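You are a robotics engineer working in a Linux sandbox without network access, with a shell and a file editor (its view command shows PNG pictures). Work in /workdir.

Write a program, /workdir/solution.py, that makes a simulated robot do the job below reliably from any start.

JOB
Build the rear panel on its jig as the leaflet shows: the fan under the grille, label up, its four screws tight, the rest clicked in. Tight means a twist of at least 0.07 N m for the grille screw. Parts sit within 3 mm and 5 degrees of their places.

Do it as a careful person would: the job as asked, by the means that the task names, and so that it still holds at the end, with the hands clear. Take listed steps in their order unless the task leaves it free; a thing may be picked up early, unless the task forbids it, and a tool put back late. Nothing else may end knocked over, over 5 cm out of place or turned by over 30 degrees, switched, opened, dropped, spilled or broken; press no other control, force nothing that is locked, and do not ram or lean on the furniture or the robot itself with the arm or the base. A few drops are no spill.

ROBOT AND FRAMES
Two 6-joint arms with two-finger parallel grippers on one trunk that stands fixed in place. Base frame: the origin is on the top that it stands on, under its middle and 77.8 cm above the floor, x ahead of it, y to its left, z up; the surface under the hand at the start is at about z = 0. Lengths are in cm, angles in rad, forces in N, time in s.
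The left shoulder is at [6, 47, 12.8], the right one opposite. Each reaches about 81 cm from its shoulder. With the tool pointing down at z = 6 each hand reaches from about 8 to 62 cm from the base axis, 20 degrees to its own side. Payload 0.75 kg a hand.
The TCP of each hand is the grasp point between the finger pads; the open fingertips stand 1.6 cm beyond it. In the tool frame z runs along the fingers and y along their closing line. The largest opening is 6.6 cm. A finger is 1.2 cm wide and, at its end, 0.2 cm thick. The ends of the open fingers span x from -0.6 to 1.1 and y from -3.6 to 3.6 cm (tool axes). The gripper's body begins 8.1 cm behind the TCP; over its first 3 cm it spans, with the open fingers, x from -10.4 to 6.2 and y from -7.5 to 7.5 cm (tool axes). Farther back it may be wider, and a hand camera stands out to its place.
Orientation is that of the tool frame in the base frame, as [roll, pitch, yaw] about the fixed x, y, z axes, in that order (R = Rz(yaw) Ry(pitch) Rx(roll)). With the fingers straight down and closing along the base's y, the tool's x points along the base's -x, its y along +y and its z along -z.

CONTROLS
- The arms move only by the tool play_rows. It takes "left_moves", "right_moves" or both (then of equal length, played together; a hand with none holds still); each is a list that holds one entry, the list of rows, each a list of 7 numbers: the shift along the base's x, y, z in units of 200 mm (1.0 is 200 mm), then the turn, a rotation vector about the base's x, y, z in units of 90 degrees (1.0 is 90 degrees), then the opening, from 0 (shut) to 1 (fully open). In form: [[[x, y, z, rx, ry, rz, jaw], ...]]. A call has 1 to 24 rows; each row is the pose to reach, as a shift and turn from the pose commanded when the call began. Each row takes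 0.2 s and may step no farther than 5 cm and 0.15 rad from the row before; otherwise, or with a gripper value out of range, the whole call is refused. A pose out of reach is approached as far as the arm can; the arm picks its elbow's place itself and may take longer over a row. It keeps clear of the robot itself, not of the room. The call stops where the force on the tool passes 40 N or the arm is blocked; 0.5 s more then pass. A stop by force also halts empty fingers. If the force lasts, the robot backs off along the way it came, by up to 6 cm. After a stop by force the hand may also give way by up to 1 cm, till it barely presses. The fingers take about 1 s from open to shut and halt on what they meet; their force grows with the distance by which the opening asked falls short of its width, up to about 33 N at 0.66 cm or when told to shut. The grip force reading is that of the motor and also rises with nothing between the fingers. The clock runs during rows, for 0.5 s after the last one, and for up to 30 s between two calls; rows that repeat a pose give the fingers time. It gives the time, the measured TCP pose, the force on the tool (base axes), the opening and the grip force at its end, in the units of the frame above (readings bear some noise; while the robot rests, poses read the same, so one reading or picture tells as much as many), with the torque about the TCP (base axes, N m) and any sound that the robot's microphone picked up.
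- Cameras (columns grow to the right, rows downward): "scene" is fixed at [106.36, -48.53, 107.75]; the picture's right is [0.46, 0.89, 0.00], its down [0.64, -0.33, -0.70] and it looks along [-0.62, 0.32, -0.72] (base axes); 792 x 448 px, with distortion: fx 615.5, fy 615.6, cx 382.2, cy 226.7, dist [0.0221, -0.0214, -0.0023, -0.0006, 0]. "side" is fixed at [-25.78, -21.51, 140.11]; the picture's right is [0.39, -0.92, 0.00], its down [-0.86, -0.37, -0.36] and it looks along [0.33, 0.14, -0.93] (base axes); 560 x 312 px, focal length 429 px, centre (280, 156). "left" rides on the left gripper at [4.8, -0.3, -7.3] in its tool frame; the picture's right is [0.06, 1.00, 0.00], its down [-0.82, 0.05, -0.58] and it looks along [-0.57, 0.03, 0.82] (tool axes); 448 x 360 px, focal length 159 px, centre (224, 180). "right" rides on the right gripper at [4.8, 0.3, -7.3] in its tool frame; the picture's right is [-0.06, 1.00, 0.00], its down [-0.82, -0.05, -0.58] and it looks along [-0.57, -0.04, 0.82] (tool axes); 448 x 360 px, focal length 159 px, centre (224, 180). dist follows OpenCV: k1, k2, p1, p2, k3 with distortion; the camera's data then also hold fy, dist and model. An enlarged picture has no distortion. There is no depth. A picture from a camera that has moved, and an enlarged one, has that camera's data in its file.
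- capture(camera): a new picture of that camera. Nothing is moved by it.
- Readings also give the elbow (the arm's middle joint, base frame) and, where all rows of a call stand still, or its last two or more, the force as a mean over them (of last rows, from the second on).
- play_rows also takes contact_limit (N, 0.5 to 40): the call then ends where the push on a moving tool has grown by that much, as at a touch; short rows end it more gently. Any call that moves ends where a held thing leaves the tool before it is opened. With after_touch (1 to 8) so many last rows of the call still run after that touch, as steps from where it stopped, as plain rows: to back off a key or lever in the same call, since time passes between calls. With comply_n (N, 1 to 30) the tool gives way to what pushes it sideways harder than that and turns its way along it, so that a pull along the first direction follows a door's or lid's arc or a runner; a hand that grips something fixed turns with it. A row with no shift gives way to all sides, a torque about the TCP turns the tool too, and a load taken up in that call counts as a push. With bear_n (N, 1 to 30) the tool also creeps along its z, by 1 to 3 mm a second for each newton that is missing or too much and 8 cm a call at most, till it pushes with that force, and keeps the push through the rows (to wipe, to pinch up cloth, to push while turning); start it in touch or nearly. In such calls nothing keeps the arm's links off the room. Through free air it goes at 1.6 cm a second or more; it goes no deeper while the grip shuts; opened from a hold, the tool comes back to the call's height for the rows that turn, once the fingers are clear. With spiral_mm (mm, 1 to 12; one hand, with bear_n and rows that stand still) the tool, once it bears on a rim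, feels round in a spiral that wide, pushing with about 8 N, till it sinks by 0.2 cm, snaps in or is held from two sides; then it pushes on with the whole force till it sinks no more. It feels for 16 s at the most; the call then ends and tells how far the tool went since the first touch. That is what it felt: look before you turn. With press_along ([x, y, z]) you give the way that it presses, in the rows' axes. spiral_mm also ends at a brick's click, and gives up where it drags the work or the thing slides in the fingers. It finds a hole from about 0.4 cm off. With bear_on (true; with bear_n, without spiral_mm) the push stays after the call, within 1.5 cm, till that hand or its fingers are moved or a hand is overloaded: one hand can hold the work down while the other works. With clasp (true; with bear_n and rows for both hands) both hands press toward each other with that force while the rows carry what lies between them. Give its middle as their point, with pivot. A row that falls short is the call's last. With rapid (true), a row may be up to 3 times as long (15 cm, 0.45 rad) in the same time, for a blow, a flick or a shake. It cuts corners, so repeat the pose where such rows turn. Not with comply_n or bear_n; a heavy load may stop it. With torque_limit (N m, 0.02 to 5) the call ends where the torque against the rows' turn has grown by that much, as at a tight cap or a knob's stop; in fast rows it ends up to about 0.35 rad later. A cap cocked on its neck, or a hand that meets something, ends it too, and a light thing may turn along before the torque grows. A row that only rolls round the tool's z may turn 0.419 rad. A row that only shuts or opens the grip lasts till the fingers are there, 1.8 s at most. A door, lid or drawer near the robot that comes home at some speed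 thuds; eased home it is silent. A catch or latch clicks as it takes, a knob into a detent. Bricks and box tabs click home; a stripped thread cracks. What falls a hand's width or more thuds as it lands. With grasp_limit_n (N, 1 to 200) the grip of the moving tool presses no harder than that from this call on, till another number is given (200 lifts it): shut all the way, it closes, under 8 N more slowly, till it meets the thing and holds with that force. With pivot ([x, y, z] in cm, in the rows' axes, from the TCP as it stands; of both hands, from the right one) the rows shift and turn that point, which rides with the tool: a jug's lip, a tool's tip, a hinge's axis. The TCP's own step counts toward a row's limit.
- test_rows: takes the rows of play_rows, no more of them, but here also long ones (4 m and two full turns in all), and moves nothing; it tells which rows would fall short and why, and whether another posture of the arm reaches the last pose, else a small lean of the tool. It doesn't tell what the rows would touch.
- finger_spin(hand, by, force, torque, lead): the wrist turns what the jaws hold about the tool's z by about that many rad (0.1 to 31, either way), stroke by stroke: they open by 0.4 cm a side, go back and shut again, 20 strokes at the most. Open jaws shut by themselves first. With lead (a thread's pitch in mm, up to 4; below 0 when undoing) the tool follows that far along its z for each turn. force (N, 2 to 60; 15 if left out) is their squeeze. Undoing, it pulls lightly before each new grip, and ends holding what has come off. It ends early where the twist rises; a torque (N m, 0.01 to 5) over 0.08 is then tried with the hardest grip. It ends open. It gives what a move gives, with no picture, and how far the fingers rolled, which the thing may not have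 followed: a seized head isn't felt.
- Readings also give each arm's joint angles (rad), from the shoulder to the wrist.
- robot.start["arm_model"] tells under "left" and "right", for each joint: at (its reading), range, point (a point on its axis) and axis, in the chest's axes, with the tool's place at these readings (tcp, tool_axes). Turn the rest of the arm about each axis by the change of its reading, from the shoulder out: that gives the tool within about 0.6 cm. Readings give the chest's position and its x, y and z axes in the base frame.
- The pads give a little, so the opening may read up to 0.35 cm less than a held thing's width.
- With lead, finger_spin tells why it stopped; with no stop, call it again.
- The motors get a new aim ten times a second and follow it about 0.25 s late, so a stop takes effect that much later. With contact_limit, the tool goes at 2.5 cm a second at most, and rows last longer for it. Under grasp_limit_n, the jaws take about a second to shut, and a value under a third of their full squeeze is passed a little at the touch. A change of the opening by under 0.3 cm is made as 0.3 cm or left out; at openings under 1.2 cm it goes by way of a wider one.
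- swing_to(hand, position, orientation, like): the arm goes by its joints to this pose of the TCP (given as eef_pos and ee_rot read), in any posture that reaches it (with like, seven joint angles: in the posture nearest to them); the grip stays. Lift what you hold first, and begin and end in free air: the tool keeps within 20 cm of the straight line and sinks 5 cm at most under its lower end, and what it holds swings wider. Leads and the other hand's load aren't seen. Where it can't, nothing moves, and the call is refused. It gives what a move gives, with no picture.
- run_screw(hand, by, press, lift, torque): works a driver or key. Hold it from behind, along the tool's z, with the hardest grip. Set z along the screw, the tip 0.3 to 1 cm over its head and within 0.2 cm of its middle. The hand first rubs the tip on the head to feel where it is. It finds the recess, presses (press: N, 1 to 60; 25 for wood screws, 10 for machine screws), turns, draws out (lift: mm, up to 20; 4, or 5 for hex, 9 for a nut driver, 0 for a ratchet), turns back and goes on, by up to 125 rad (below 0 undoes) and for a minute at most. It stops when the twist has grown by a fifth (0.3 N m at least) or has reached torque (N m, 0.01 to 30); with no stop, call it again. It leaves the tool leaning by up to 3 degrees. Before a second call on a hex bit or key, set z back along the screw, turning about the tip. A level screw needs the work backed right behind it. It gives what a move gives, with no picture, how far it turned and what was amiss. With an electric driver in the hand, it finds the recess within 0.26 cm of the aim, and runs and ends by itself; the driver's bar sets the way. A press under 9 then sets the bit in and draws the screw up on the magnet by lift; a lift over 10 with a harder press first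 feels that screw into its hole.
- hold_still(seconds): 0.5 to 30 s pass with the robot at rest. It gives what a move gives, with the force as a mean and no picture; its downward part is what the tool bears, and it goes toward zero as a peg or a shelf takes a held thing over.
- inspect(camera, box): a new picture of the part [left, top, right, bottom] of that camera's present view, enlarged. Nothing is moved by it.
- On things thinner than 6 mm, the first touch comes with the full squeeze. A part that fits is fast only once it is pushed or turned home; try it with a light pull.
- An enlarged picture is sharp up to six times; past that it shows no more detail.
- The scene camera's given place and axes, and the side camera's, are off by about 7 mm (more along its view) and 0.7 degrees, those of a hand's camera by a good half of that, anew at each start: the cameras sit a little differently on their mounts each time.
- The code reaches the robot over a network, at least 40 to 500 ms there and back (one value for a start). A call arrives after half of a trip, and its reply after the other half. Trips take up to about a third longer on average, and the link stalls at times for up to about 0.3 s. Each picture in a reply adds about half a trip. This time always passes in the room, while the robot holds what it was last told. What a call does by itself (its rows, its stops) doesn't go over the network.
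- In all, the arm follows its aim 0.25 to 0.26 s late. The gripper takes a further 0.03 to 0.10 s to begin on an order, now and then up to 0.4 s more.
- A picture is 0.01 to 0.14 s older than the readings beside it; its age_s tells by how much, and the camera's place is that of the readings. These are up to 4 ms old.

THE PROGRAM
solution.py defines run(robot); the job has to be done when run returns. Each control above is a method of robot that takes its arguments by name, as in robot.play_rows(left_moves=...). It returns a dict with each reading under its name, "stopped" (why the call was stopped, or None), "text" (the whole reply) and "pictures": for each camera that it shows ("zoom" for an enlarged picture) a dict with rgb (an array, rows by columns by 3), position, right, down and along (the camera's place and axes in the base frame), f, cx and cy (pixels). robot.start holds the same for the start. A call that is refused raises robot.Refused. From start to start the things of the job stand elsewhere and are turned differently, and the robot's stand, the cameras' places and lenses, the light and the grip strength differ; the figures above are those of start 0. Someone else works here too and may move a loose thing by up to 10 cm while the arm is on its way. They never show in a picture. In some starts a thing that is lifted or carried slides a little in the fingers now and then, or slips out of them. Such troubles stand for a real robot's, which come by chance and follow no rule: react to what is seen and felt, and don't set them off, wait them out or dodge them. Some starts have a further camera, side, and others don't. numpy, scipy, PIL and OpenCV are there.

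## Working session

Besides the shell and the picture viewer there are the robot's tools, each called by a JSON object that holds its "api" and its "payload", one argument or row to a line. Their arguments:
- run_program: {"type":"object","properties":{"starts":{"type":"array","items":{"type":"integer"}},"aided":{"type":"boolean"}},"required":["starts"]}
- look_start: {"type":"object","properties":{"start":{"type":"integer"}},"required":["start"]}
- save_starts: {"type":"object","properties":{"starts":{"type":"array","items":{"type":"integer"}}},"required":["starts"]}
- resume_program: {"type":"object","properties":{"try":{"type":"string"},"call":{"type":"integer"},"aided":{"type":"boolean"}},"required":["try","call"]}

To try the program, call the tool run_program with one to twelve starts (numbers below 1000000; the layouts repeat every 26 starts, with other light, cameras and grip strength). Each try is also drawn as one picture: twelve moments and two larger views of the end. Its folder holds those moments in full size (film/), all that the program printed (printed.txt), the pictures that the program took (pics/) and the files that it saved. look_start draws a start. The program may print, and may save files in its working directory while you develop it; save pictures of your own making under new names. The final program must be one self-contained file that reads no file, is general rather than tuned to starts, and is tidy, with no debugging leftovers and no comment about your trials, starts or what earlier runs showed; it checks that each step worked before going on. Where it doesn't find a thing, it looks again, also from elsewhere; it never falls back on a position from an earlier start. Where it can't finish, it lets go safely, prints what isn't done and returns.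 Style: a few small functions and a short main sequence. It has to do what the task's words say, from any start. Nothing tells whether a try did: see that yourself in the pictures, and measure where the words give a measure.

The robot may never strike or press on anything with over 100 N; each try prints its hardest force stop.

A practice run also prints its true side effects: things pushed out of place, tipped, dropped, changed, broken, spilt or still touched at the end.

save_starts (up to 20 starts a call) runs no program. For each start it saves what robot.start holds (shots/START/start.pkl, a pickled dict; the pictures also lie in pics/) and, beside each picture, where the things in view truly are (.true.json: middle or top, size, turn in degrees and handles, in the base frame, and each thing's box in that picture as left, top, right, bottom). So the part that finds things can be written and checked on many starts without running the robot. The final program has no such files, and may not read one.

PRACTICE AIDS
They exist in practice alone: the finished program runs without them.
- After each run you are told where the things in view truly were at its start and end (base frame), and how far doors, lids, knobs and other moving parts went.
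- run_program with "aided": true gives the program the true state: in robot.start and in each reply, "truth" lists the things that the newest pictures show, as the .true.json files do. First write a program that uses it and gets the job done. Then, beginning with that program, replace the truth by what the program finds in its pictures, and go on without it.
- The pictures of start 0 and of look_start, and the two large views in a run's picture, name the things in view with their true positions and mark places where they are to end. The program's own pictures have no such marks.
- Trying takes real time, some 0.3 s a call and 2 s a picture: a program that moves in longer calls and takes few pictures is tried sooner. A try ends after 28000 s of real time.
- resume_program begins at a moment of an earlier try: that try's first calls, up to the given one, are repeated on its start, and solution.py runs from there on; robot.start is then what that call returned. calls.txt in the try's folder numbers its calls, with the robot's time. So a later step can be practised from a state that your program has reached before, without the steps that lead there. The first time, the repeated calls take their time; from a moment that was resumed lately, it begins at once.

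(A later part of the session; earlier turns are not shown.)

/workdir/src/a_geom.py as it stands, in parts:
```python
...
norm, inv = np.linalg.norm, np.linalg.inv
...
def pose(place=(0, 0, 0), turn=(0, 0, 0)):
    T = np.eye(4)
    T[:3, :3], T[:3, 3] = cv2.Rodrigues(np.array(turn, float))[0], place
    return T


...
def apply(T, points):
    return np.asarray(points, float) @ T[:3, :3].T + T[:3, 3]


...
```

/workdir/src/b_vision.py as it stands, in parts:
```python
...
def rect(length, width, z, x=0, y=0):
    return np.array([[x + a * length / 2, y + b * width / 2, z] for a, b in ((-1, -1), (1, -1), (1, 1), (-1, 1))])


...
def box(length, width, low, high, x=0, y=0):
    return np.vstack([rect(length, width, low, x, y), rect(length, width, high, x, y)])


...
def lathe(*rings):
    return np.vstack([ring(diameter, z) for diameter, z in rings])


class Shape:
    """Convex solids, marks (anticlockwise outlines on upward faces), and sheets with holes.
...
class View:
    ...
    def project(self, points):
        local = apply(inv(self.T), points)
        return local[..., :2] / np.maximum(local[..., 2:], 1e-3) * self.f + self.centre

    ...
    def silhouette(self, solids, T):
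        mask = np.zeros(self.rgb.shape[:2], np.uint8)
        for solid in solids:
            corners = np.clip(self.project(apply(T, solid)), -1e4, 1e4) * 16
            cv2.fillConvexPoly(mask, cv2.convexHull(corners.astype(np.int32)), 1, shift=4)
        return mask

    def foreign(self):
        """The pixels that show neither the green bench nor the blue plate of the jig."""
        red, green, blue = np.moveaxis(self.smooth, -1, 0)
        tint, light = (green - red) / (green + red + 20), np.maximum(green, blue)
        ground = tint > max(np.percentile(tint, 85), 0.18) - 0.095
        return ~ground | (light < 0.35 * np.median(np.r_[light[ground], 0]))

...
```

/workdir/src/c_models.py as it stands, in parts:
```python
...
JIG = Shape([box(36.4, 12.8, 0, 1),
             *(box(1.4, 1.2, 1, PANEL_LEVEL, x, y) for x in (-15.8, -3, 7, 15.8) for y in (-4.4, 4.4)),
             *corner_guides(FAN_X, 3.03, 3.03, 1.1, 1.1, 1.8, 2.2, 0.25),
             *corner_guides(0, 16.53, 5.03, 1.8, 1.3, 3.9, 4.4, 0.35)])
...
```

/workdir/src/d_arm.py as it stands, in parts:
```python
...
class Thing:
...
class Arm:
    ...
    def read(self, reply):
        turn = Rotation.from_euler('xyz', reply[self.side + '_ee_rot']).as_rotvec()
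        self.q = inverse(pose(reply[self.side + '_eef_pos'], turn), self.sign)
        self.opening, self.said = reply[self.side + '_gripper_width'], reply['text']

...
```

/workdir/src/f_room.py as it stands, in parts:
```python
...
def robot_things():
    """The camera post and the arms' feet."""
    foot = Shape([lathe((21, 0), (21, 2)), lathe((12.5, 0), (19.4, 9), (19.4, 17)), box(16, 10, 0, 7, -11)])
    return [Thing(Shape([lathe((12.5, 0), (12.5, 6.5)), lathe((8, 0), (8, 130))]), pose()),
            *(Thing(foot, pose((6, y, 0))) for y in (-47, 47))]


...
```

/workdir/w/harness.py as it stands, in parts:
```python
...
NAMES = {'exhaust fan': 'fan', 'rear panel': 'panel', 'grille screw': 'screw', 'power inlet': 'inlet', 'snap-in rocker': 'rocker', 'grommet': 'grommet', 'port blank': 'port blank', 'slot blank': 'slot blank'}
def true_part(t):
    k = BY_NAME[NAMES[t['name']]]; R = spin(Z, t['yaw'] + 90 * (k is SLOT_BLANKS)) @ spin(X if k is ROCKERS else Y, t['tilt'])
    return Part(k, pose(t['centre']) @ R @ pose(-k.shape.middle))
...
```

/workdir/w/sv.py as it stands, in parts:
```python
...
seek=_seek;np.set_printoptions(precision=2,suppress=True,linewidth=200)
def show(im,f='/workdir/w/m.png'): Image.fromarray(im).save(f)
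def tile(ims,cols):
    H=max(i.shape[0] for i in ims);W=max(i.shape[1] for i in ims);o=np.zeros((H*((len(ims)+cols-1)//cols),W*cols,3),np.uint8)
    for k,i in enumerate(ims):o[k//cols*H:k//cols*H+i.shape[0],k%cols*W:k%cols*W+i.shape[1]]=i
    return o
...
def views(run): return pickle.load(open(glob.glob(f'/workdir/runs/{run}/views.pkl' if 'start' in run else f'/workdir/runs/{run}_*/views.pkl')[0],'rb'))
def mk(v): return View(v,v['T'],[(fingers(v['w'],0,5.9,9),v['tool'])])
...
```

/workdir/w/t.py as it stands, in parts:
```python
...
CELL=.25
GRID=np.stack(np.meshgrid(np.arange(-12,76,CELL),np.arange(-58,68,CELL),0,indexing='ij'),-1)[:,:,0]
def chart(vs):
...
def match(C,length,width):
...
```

View /workdir/w/m.png

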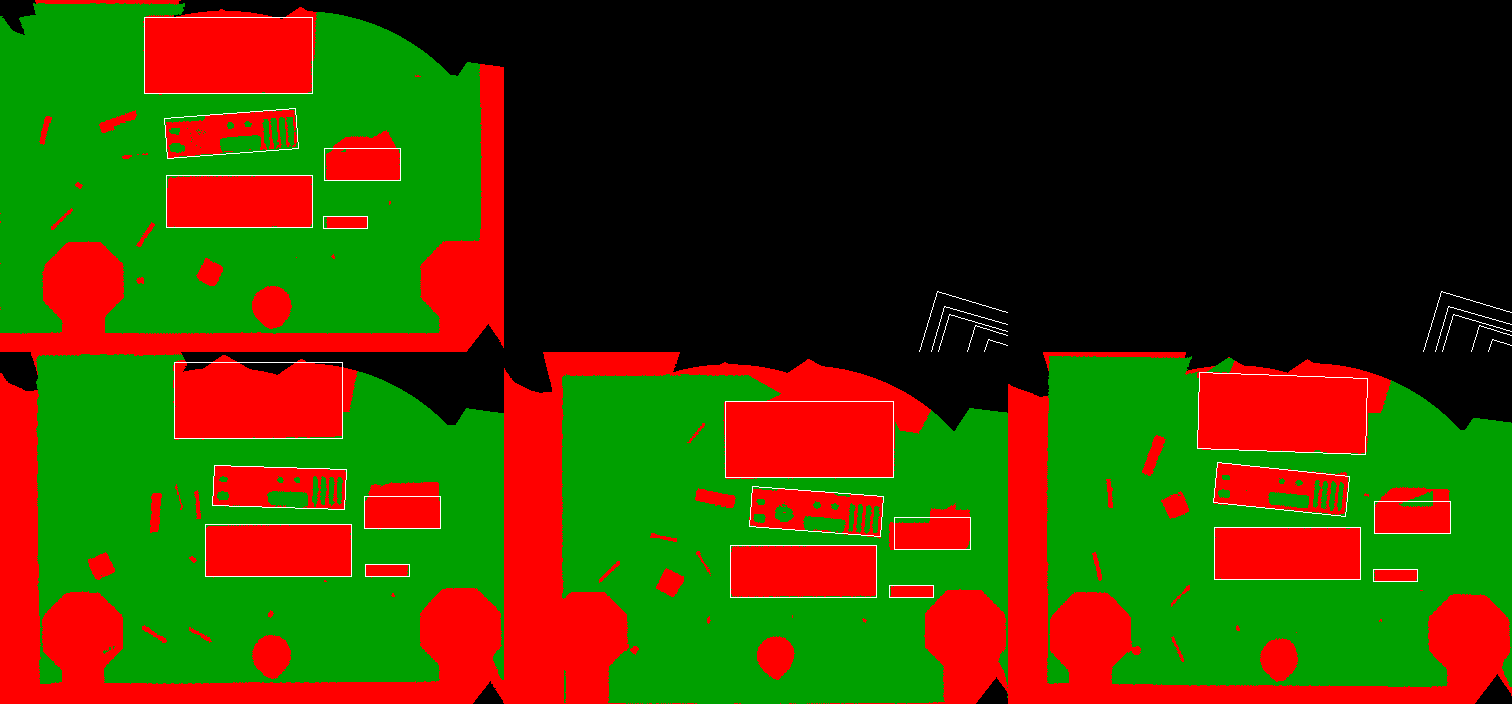

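```bash
cd /workdir; cat > w/t2.py <<'E'
exec(open('/workdir/w/t.py').read().split('ims=[]')[0])
from scipy import ndimage
LEAFLET=Shape([np.vstack([rect(42,19,0),rect(42,4,26.5,0,7.5)])])
STAND=Shape([box(20,8,0,6),lathe((4.6,6),(4.6,19))-4.35*X,lathe((4.6,6),(4.6,23.5))+4.35*X]); REST=Shape([box(11,3,0,1.2)])
ims=[];L=pickle.load(open('/workdir/w/layouts.pkl','rb'))
for s in (1,8,17,23):
    run='020_start%d'%s
    V=[v for v in views(run) if v['tag']in('survey',)]; W=[mk(v) for v in V]
    st=pickle.load(open(f'/workdir/runs/{run}/ck_end.pkl','rb')); J=[t['T'] for t in st['things'] if isinstance(t['shape'],str)][0]
    C=chart(W); things=robot_things()
    C[(abs(apply(inv(J),GRID)[...,:2])-(18.2,6.4)).max(-1)<.3]=0
    for sh,l,w in ((LEAFLET,42,19),(Shape([box(33,10,0,1.6)]),33,10),(STAND,20,8),(REST,11,3)):
        sc,T=match(C,l,w); C[(abs(apply(inv(T),GRID)[...,:2])-(l/2,w/2)).max(-1)<.3]=0; things.append(Thing(sh,T))
    things.append(Thing(Shape(JIG.solids[1:]),J))
    G=GRID+Z*(.4+((abs(apply(inv(J),GRID)[...,:2])-(18.2,6.4)).max(-1,keepdims=True)<0))
    seen,odd=np.zeros((2,)+GRID.shape[:2]); t0=time.time()
    for w in W:
        u,v=np.moveaxis(w.project(G).astype(np.float32),-1,0)
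        d=norm(G-w.T[:3,3],axis=2); wt=(d<min(2*w.T[2,3],60))/d**4
        hid=w.silhouette(*(lambda b:(b[0].solids,b[1]))(w.blockers[0]))
        for t in things: hid|=w.silhouette(t.shape.solids,t.T)
        free=1-cv2.dilate(hid,np.ones((5,5)))
        seen+=cv2.remap(free,u,v,cv2.INTER_NEAREST)*wt
        odd+=cv2.remap(free&w.foreign(),u,v,cv2.INTER_NEAREST)*wt
    S=odd/(seen+1e-8); S=cv2.GaussianBlur(S,(0,0),1)
    lab,n=ndimage.label(S>.25); off=J[:3,3]-L[s][0][:3,3]
    ts=[t for t in L[s][1] if t['name'] in NAMES]; print(s,time.time()-t0); out=[]
    for k in range(1,n+1):
        m=lab==k; p=G[m].mean(0); t=min(ts,key=lambda t:norm(t['centre'][:2]-(p-off)[:2]))
        out.append((S[m].max(),m.sum()*CELL**2,p[:2].round(),t['name'][:8] if norm(t['centre'][:2]-(p-off)[:2])<1.5 else '-'))
    print([('%.2f %.1f %d,%d %s'%(a,b,*c,d)) for a,b,c,d in sorted(out,key=lambda o:-o[0])])
    im=np.zeros(C.shape+(3,),np.uint8); im[...,:2]=255*S[...,None]; im[...,2]=150*(seen==0); ims.append(cv2.resize(im[::-1,::-1],None,fx=1.6,fy=1.6))
show(tile(ims,2))
E
python w/t2.py
```

```text
1 0.28931188583374023
['1.00 45.0 45,38 port bla', '1.00 53.4 8,15 exhaust ', '1.00 6.9 6,33 snap-in ', '1.00 12.3 29,48 -', '1.00 17.0 37,34 slot bla', '1.00 16.4 17,31 slot bla', '1.00 16.7 21,52 slot bla', '0.99 412.6 -10,0 -', '0.99 17.2 43,57 slot bla', '0.99 5.8 25,-29 grommet', '0.99 5.1 12,-15 grommet', '0.99 31.0 75,43 -', '0.97 12.9 20,8 -', '0.96 25.5 -10,65 -', '0.87 2.6 31,5 -', '0.82 1.3 11,-6 grille s', '0.81 1.4 4,-21 grille s', '0.80 1.6 15,-10 grille s', '0.71 4.5 18,68 -', '0.70 0.9 31,-10 -', '0.63 1.2 29,15 -', '0.63 0.9 20,-10 -', '0.57 1.4 52,29 -', '0.56 0.9 31,25 -', '0.49 0.6 29,17 -', '0.48 0.6 20,26 -', '0.46 0.6 52,25 -', '0.44 0.6 22,15 -', '0.39 0.4 36,21 -', '0.38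 0.4 36,26 -', '0.36 0.2 -12,58 -', '0.34 0.2 27,20 -', '0.33 0.6 36,24 -', '0.31 0.2 65,68 -', '0.28 0.1 52,31 -', '0.28 0.2 22,17 -', '0.28 0.1 36,23 -', '0.27 0.2 24,-52 -', '0.27 0.1 36,14 -', '0.26 0.1 36,19 -', '0.26 0.1 36,20 -', '0.25 0.1 37,-34 -', '0.25 0.1 30,18 -', '0.25 0.1 39,-34 -']
8 0.24074387550354004
['1.00 51.3 22,43 exhaust ', '1.00 6.8 10,0 snap-in ', '1.00 45.1 36,29 port bla', '1.00 12.3 24,20 power in', '1.00 723.9 30,63 -', '1.00 16.8 37,18 slot bla', '1.00 15.6 5,18 slot bla', '1.00 15.3 5,29 slot bla', '0.99 454.9 -9,-1 -', '0.99 16.9 40,23 slot bla', '0.99 4.9 15,-30 grommet', '0.98 13.1 74,57 -', '0.97 20.4 75,38 -', '0.96 12.1 20,-2 -', '0.95 2.9 29,-16 grille s', '0.91 2.4 27,-7 grille s', '0.89 2.6 19,-13 grille s', '0.89 2.1 27,-13 grille s', '0.74 2.4 16,-43 -', '0.72 1.2 32,16 -', '0.69 1.0 32,-20 -', '0.69 1.3 16,-51 -', '0.63 1.1 23,7 -', '0.56 1.3 29,5 -', '0.50 0.9 29,7 -', '0.49 0.7 20,16 -', '0.49 0.9 11,-37 -', '0.48 0.9 20,-20 -', '0.40 0.4 54,25 -', '0.39 0.3 17,-49 -', '0.38 0.3 23,1 -', '0.38 0.3 37,15 -', '0.32 0.4 23,5 -', '0.32 0.2 24,8 -', '0.32 0.2 54,22 -', '0.31 0.5 48,-38 -', '0.31 0.2 42,-25 -', '0.31 0.1 36,4 -', '0.30 0.4 31,12 -', '0.30 0.1 37,10 -', '0.27 0.1 22,8 -', '0.25 0.1 16,43 -', '0.25 0.1 23,10 -']
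17 0.23021388053894043
['1.00 44.2 39,15 port bla', '1.00 51.3 18,26 exhaust ', '1.00 13.6 9,16 power in', '1.00 1271.9 41,56 -', '1.00 16.4 29,28 slot bla', '1.00 16.5 23,18 slot bla', '1.00 16.9 21,41 slot bla', '0.99 6.9 1,35 snap-in ', '0.99 17.7 55,20 slot bla', '0.99 5.3 9,-22 grommet', '0.97 5.6 10,-4 grommet', '0.96 11.8 15,-7 -', '0.94 2.6 20,-17 grille s', '0.81 1.2 27,-25 -', '0.76 1.3 9,-11 grille s', '0.73 1.3 4,-15 grille s', '0.72 0.9 15,11 -', '0.71 1.2 15,-25 -', '0.65 1.0 5,-7 grille s', '0.62 0.8 26,11 -', '0.59 0.9 59,13 -', '0.59 0.8 -12,-40 -', '0.55 7.4 31,-6 -', '0.55 0.5 -12,58 -', '0.53 9.8 -12,-26 -', '0.50 0.7 24,2 -', '0.50 2.2 29,-23 -', '0.49 0.8 30,-20 -', '0.48 29.3 -10,8 -', '0.44 0.9 18,2 -', '0.44 1.4 31,5 -', '0.39 0.6 56,13 -', '0.39 1.8 -12,-5 -', '0.38 0.7 -12,40 -', '0.38 0.4 29,-26 -', '0.38 0.8 24,0 -', '0.38 1.0 30,-16 -', '0.37 0.4 18,0 -', '0.36 0.2 -12,37 -', '0.35 0.4 11,-37 -', '0.34 17.4 -7,-11 -', '0.32 0.2 10,37 -', '0.32 0.2 -12,16 -', '0.31 0.2 16,-52 -', '0.26 0.1 24,-3 -', '0.26 0.1 30,-18 -', '0.26 0.4 -12,0 -', '0.25 0.1 44,12 -']
23 0.24098992347717285
['1.00 49.9 38,26 exhaust ', '1.00 17.0 40,42 slot bla', '1.00 43.1 50,32 port bla', '1.00 16.5 22,45 slot bla', '1.00 738.8 30,63 -', '1.00 10.9 6,10 power in', '0.99 16.1 15,25 slot bla', '0.99 399.4 -10,1 -', '0.99 15.4 2,25 slot bla', '0.99 46.9 75,43 -', '0.99 6.2 1,36 snap-in ', '0.99 4.9 9,-25 grommet', '0.96 12.0 20,-2 -', '0.94 3.8 6,-4 grommet', '0.91 2.6 22,-6 grille s', '0.90 1.9 40,-22 grille s', '0.80 1.3 5,-11 grille s', '0.79 1.3 31,-20 -', '0.70 1.0 16,-36 grille s', '0.55 0.6 -12,58 -', '0.55 1.4 29,5 -', '0.51 0.7 31,16 -', '0.50 0.5 20,16 -', '0.49 0.5 22,7 -', '0.46 0.4 54,21 -', '0.43 0.7 19,-20 -', '0.40 0.6 38,16 -', '0.38 0.4 28,7 -', '0.38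 0.6 22,5 -', '0.27 0.1 23,8 -']
```

View /workdir/w/m.png

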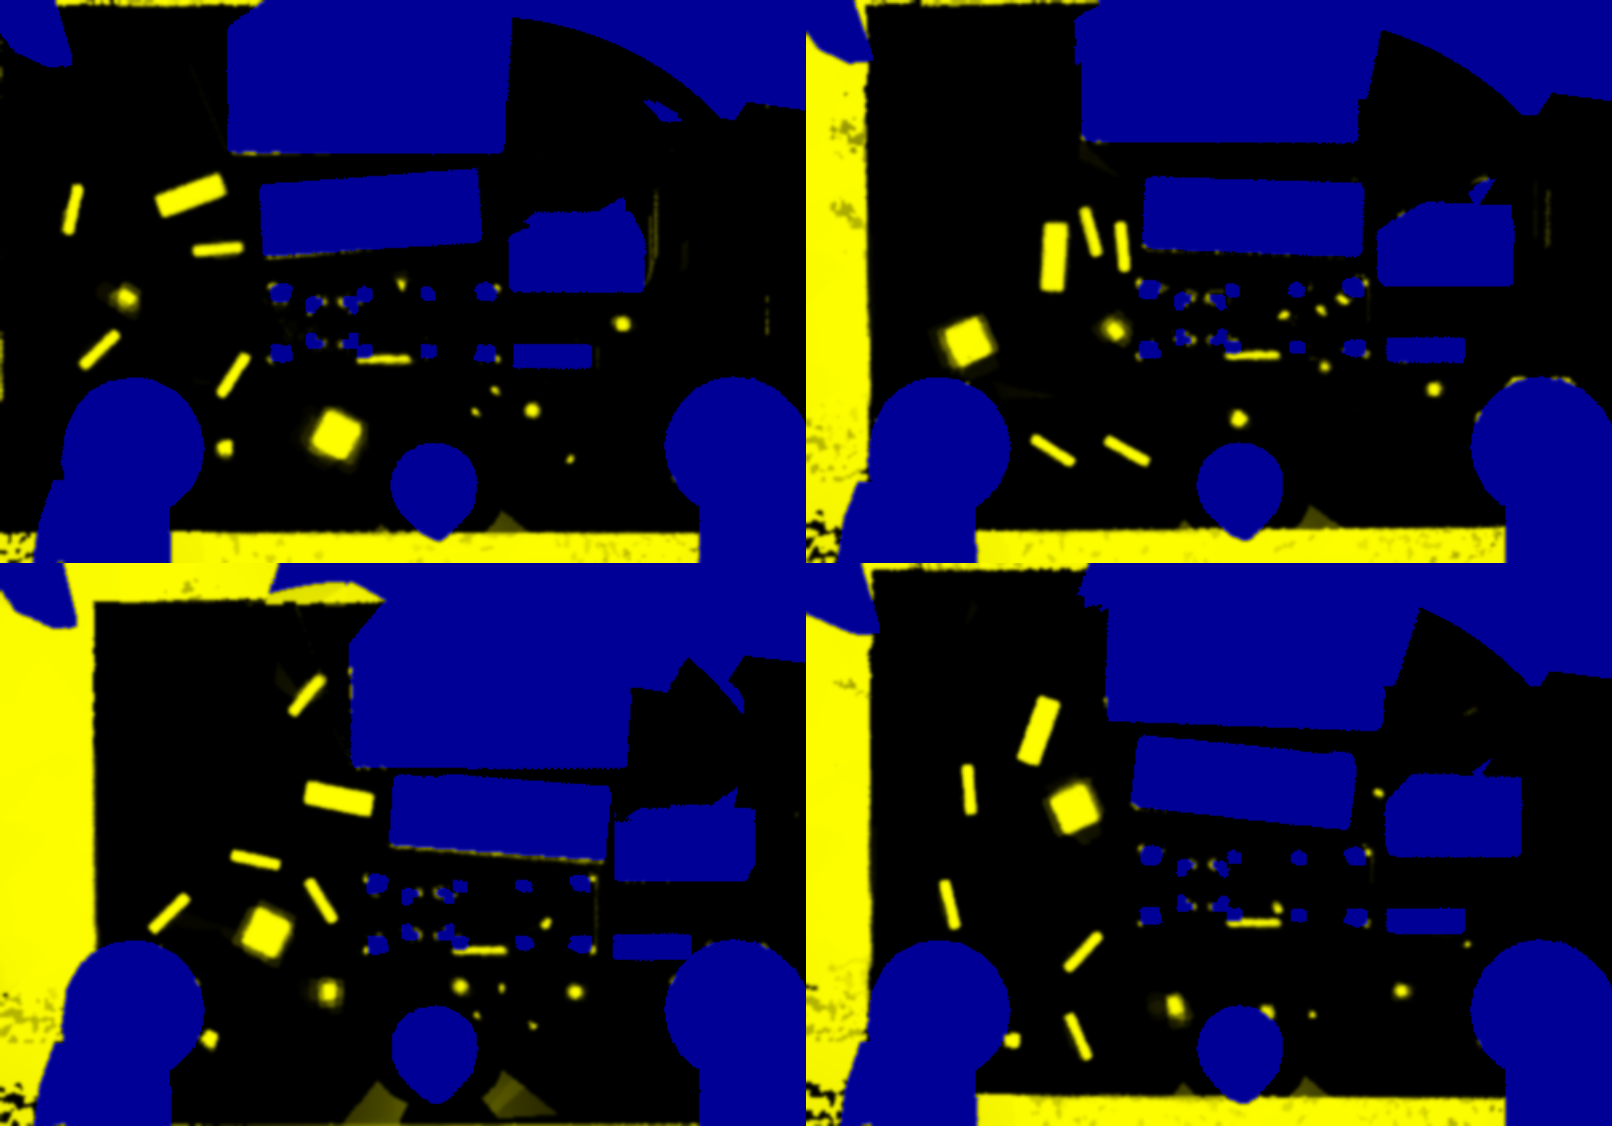

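```bash
cd /workdir; cat > w/t3.py <<'E'
exec(open('/workdir/w/sv.py').read())
ims=[];L=pickle.load(open('/workdir/w/layouts.pkl','rb'))
def flat(w,T,z,half,n=200):
    a=np.linspace(-half,half,n); P=np.stack([*np.meshgrid(a,-a),np.full((n,n),z)],-1)
    u,v=np.moveaxis(w.project(apply(T,P)).astype(np.float32),-1,0); im=cv2.remap(w.rgb,u,v,cv2.INTER_CUBIC)
    return (255*(im/im.max())**.7).astype(np.uint8)
for name,z,half in (('fan',2.52,1.1),('inlet',2.3,1.7)):
  for s in (1,8,17,23):
    run='020_start%d'%s
    st=pickle.load(open(f'/workdir/runs/{run}/ck_end.pkl','rb')); J=[t['T'] for t in st['things'] if isinstance(t['shape'],str)][0]; off=J[:3,3]-L[s][0][:3,3]
    for v in [v for v in views(run) if v['tag']=='zoom' and name in v['about']['name']][:2]:
        p=true_part(v['about']); w=mk(v); f=seek(w,p.shape,pose(off)@p.T,(.4,.4,.08,.01,.01,.07)); ims.append(flat(w,f.T,z,half)); print(name,s,'%.2f'%f.share,end='; ')
run='020_start1'; st=pickle.load(open(f'/workdir/runs/{run}/ck_end.pkl','rb')); J=[t['T'] for t in st['things'] if isinstance(t['shape'],str)][0]
v=[v for v in views(run) if v['tag']=='cal'][0]
big=flat(mk(v),J,1,20,1600)[480:1120]
show(np.vstack([tile(ims,8),big]))
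E
python w/t3.py
```

```text
fan 1 0.90; fan 1 0.82; fan 8 0.82; fan 8 0.69; fan 17 0.83; fan 17 0.79; fan 23 0.86; fan 23 0.84; inlet 1 0.40; inlet 1 0.45; inlet 8 0.80; inlet 8 0.74; inlet 17 0.71; inlet 17 0.79; inlet 23 0.96; inlet 23 0.78; 
```

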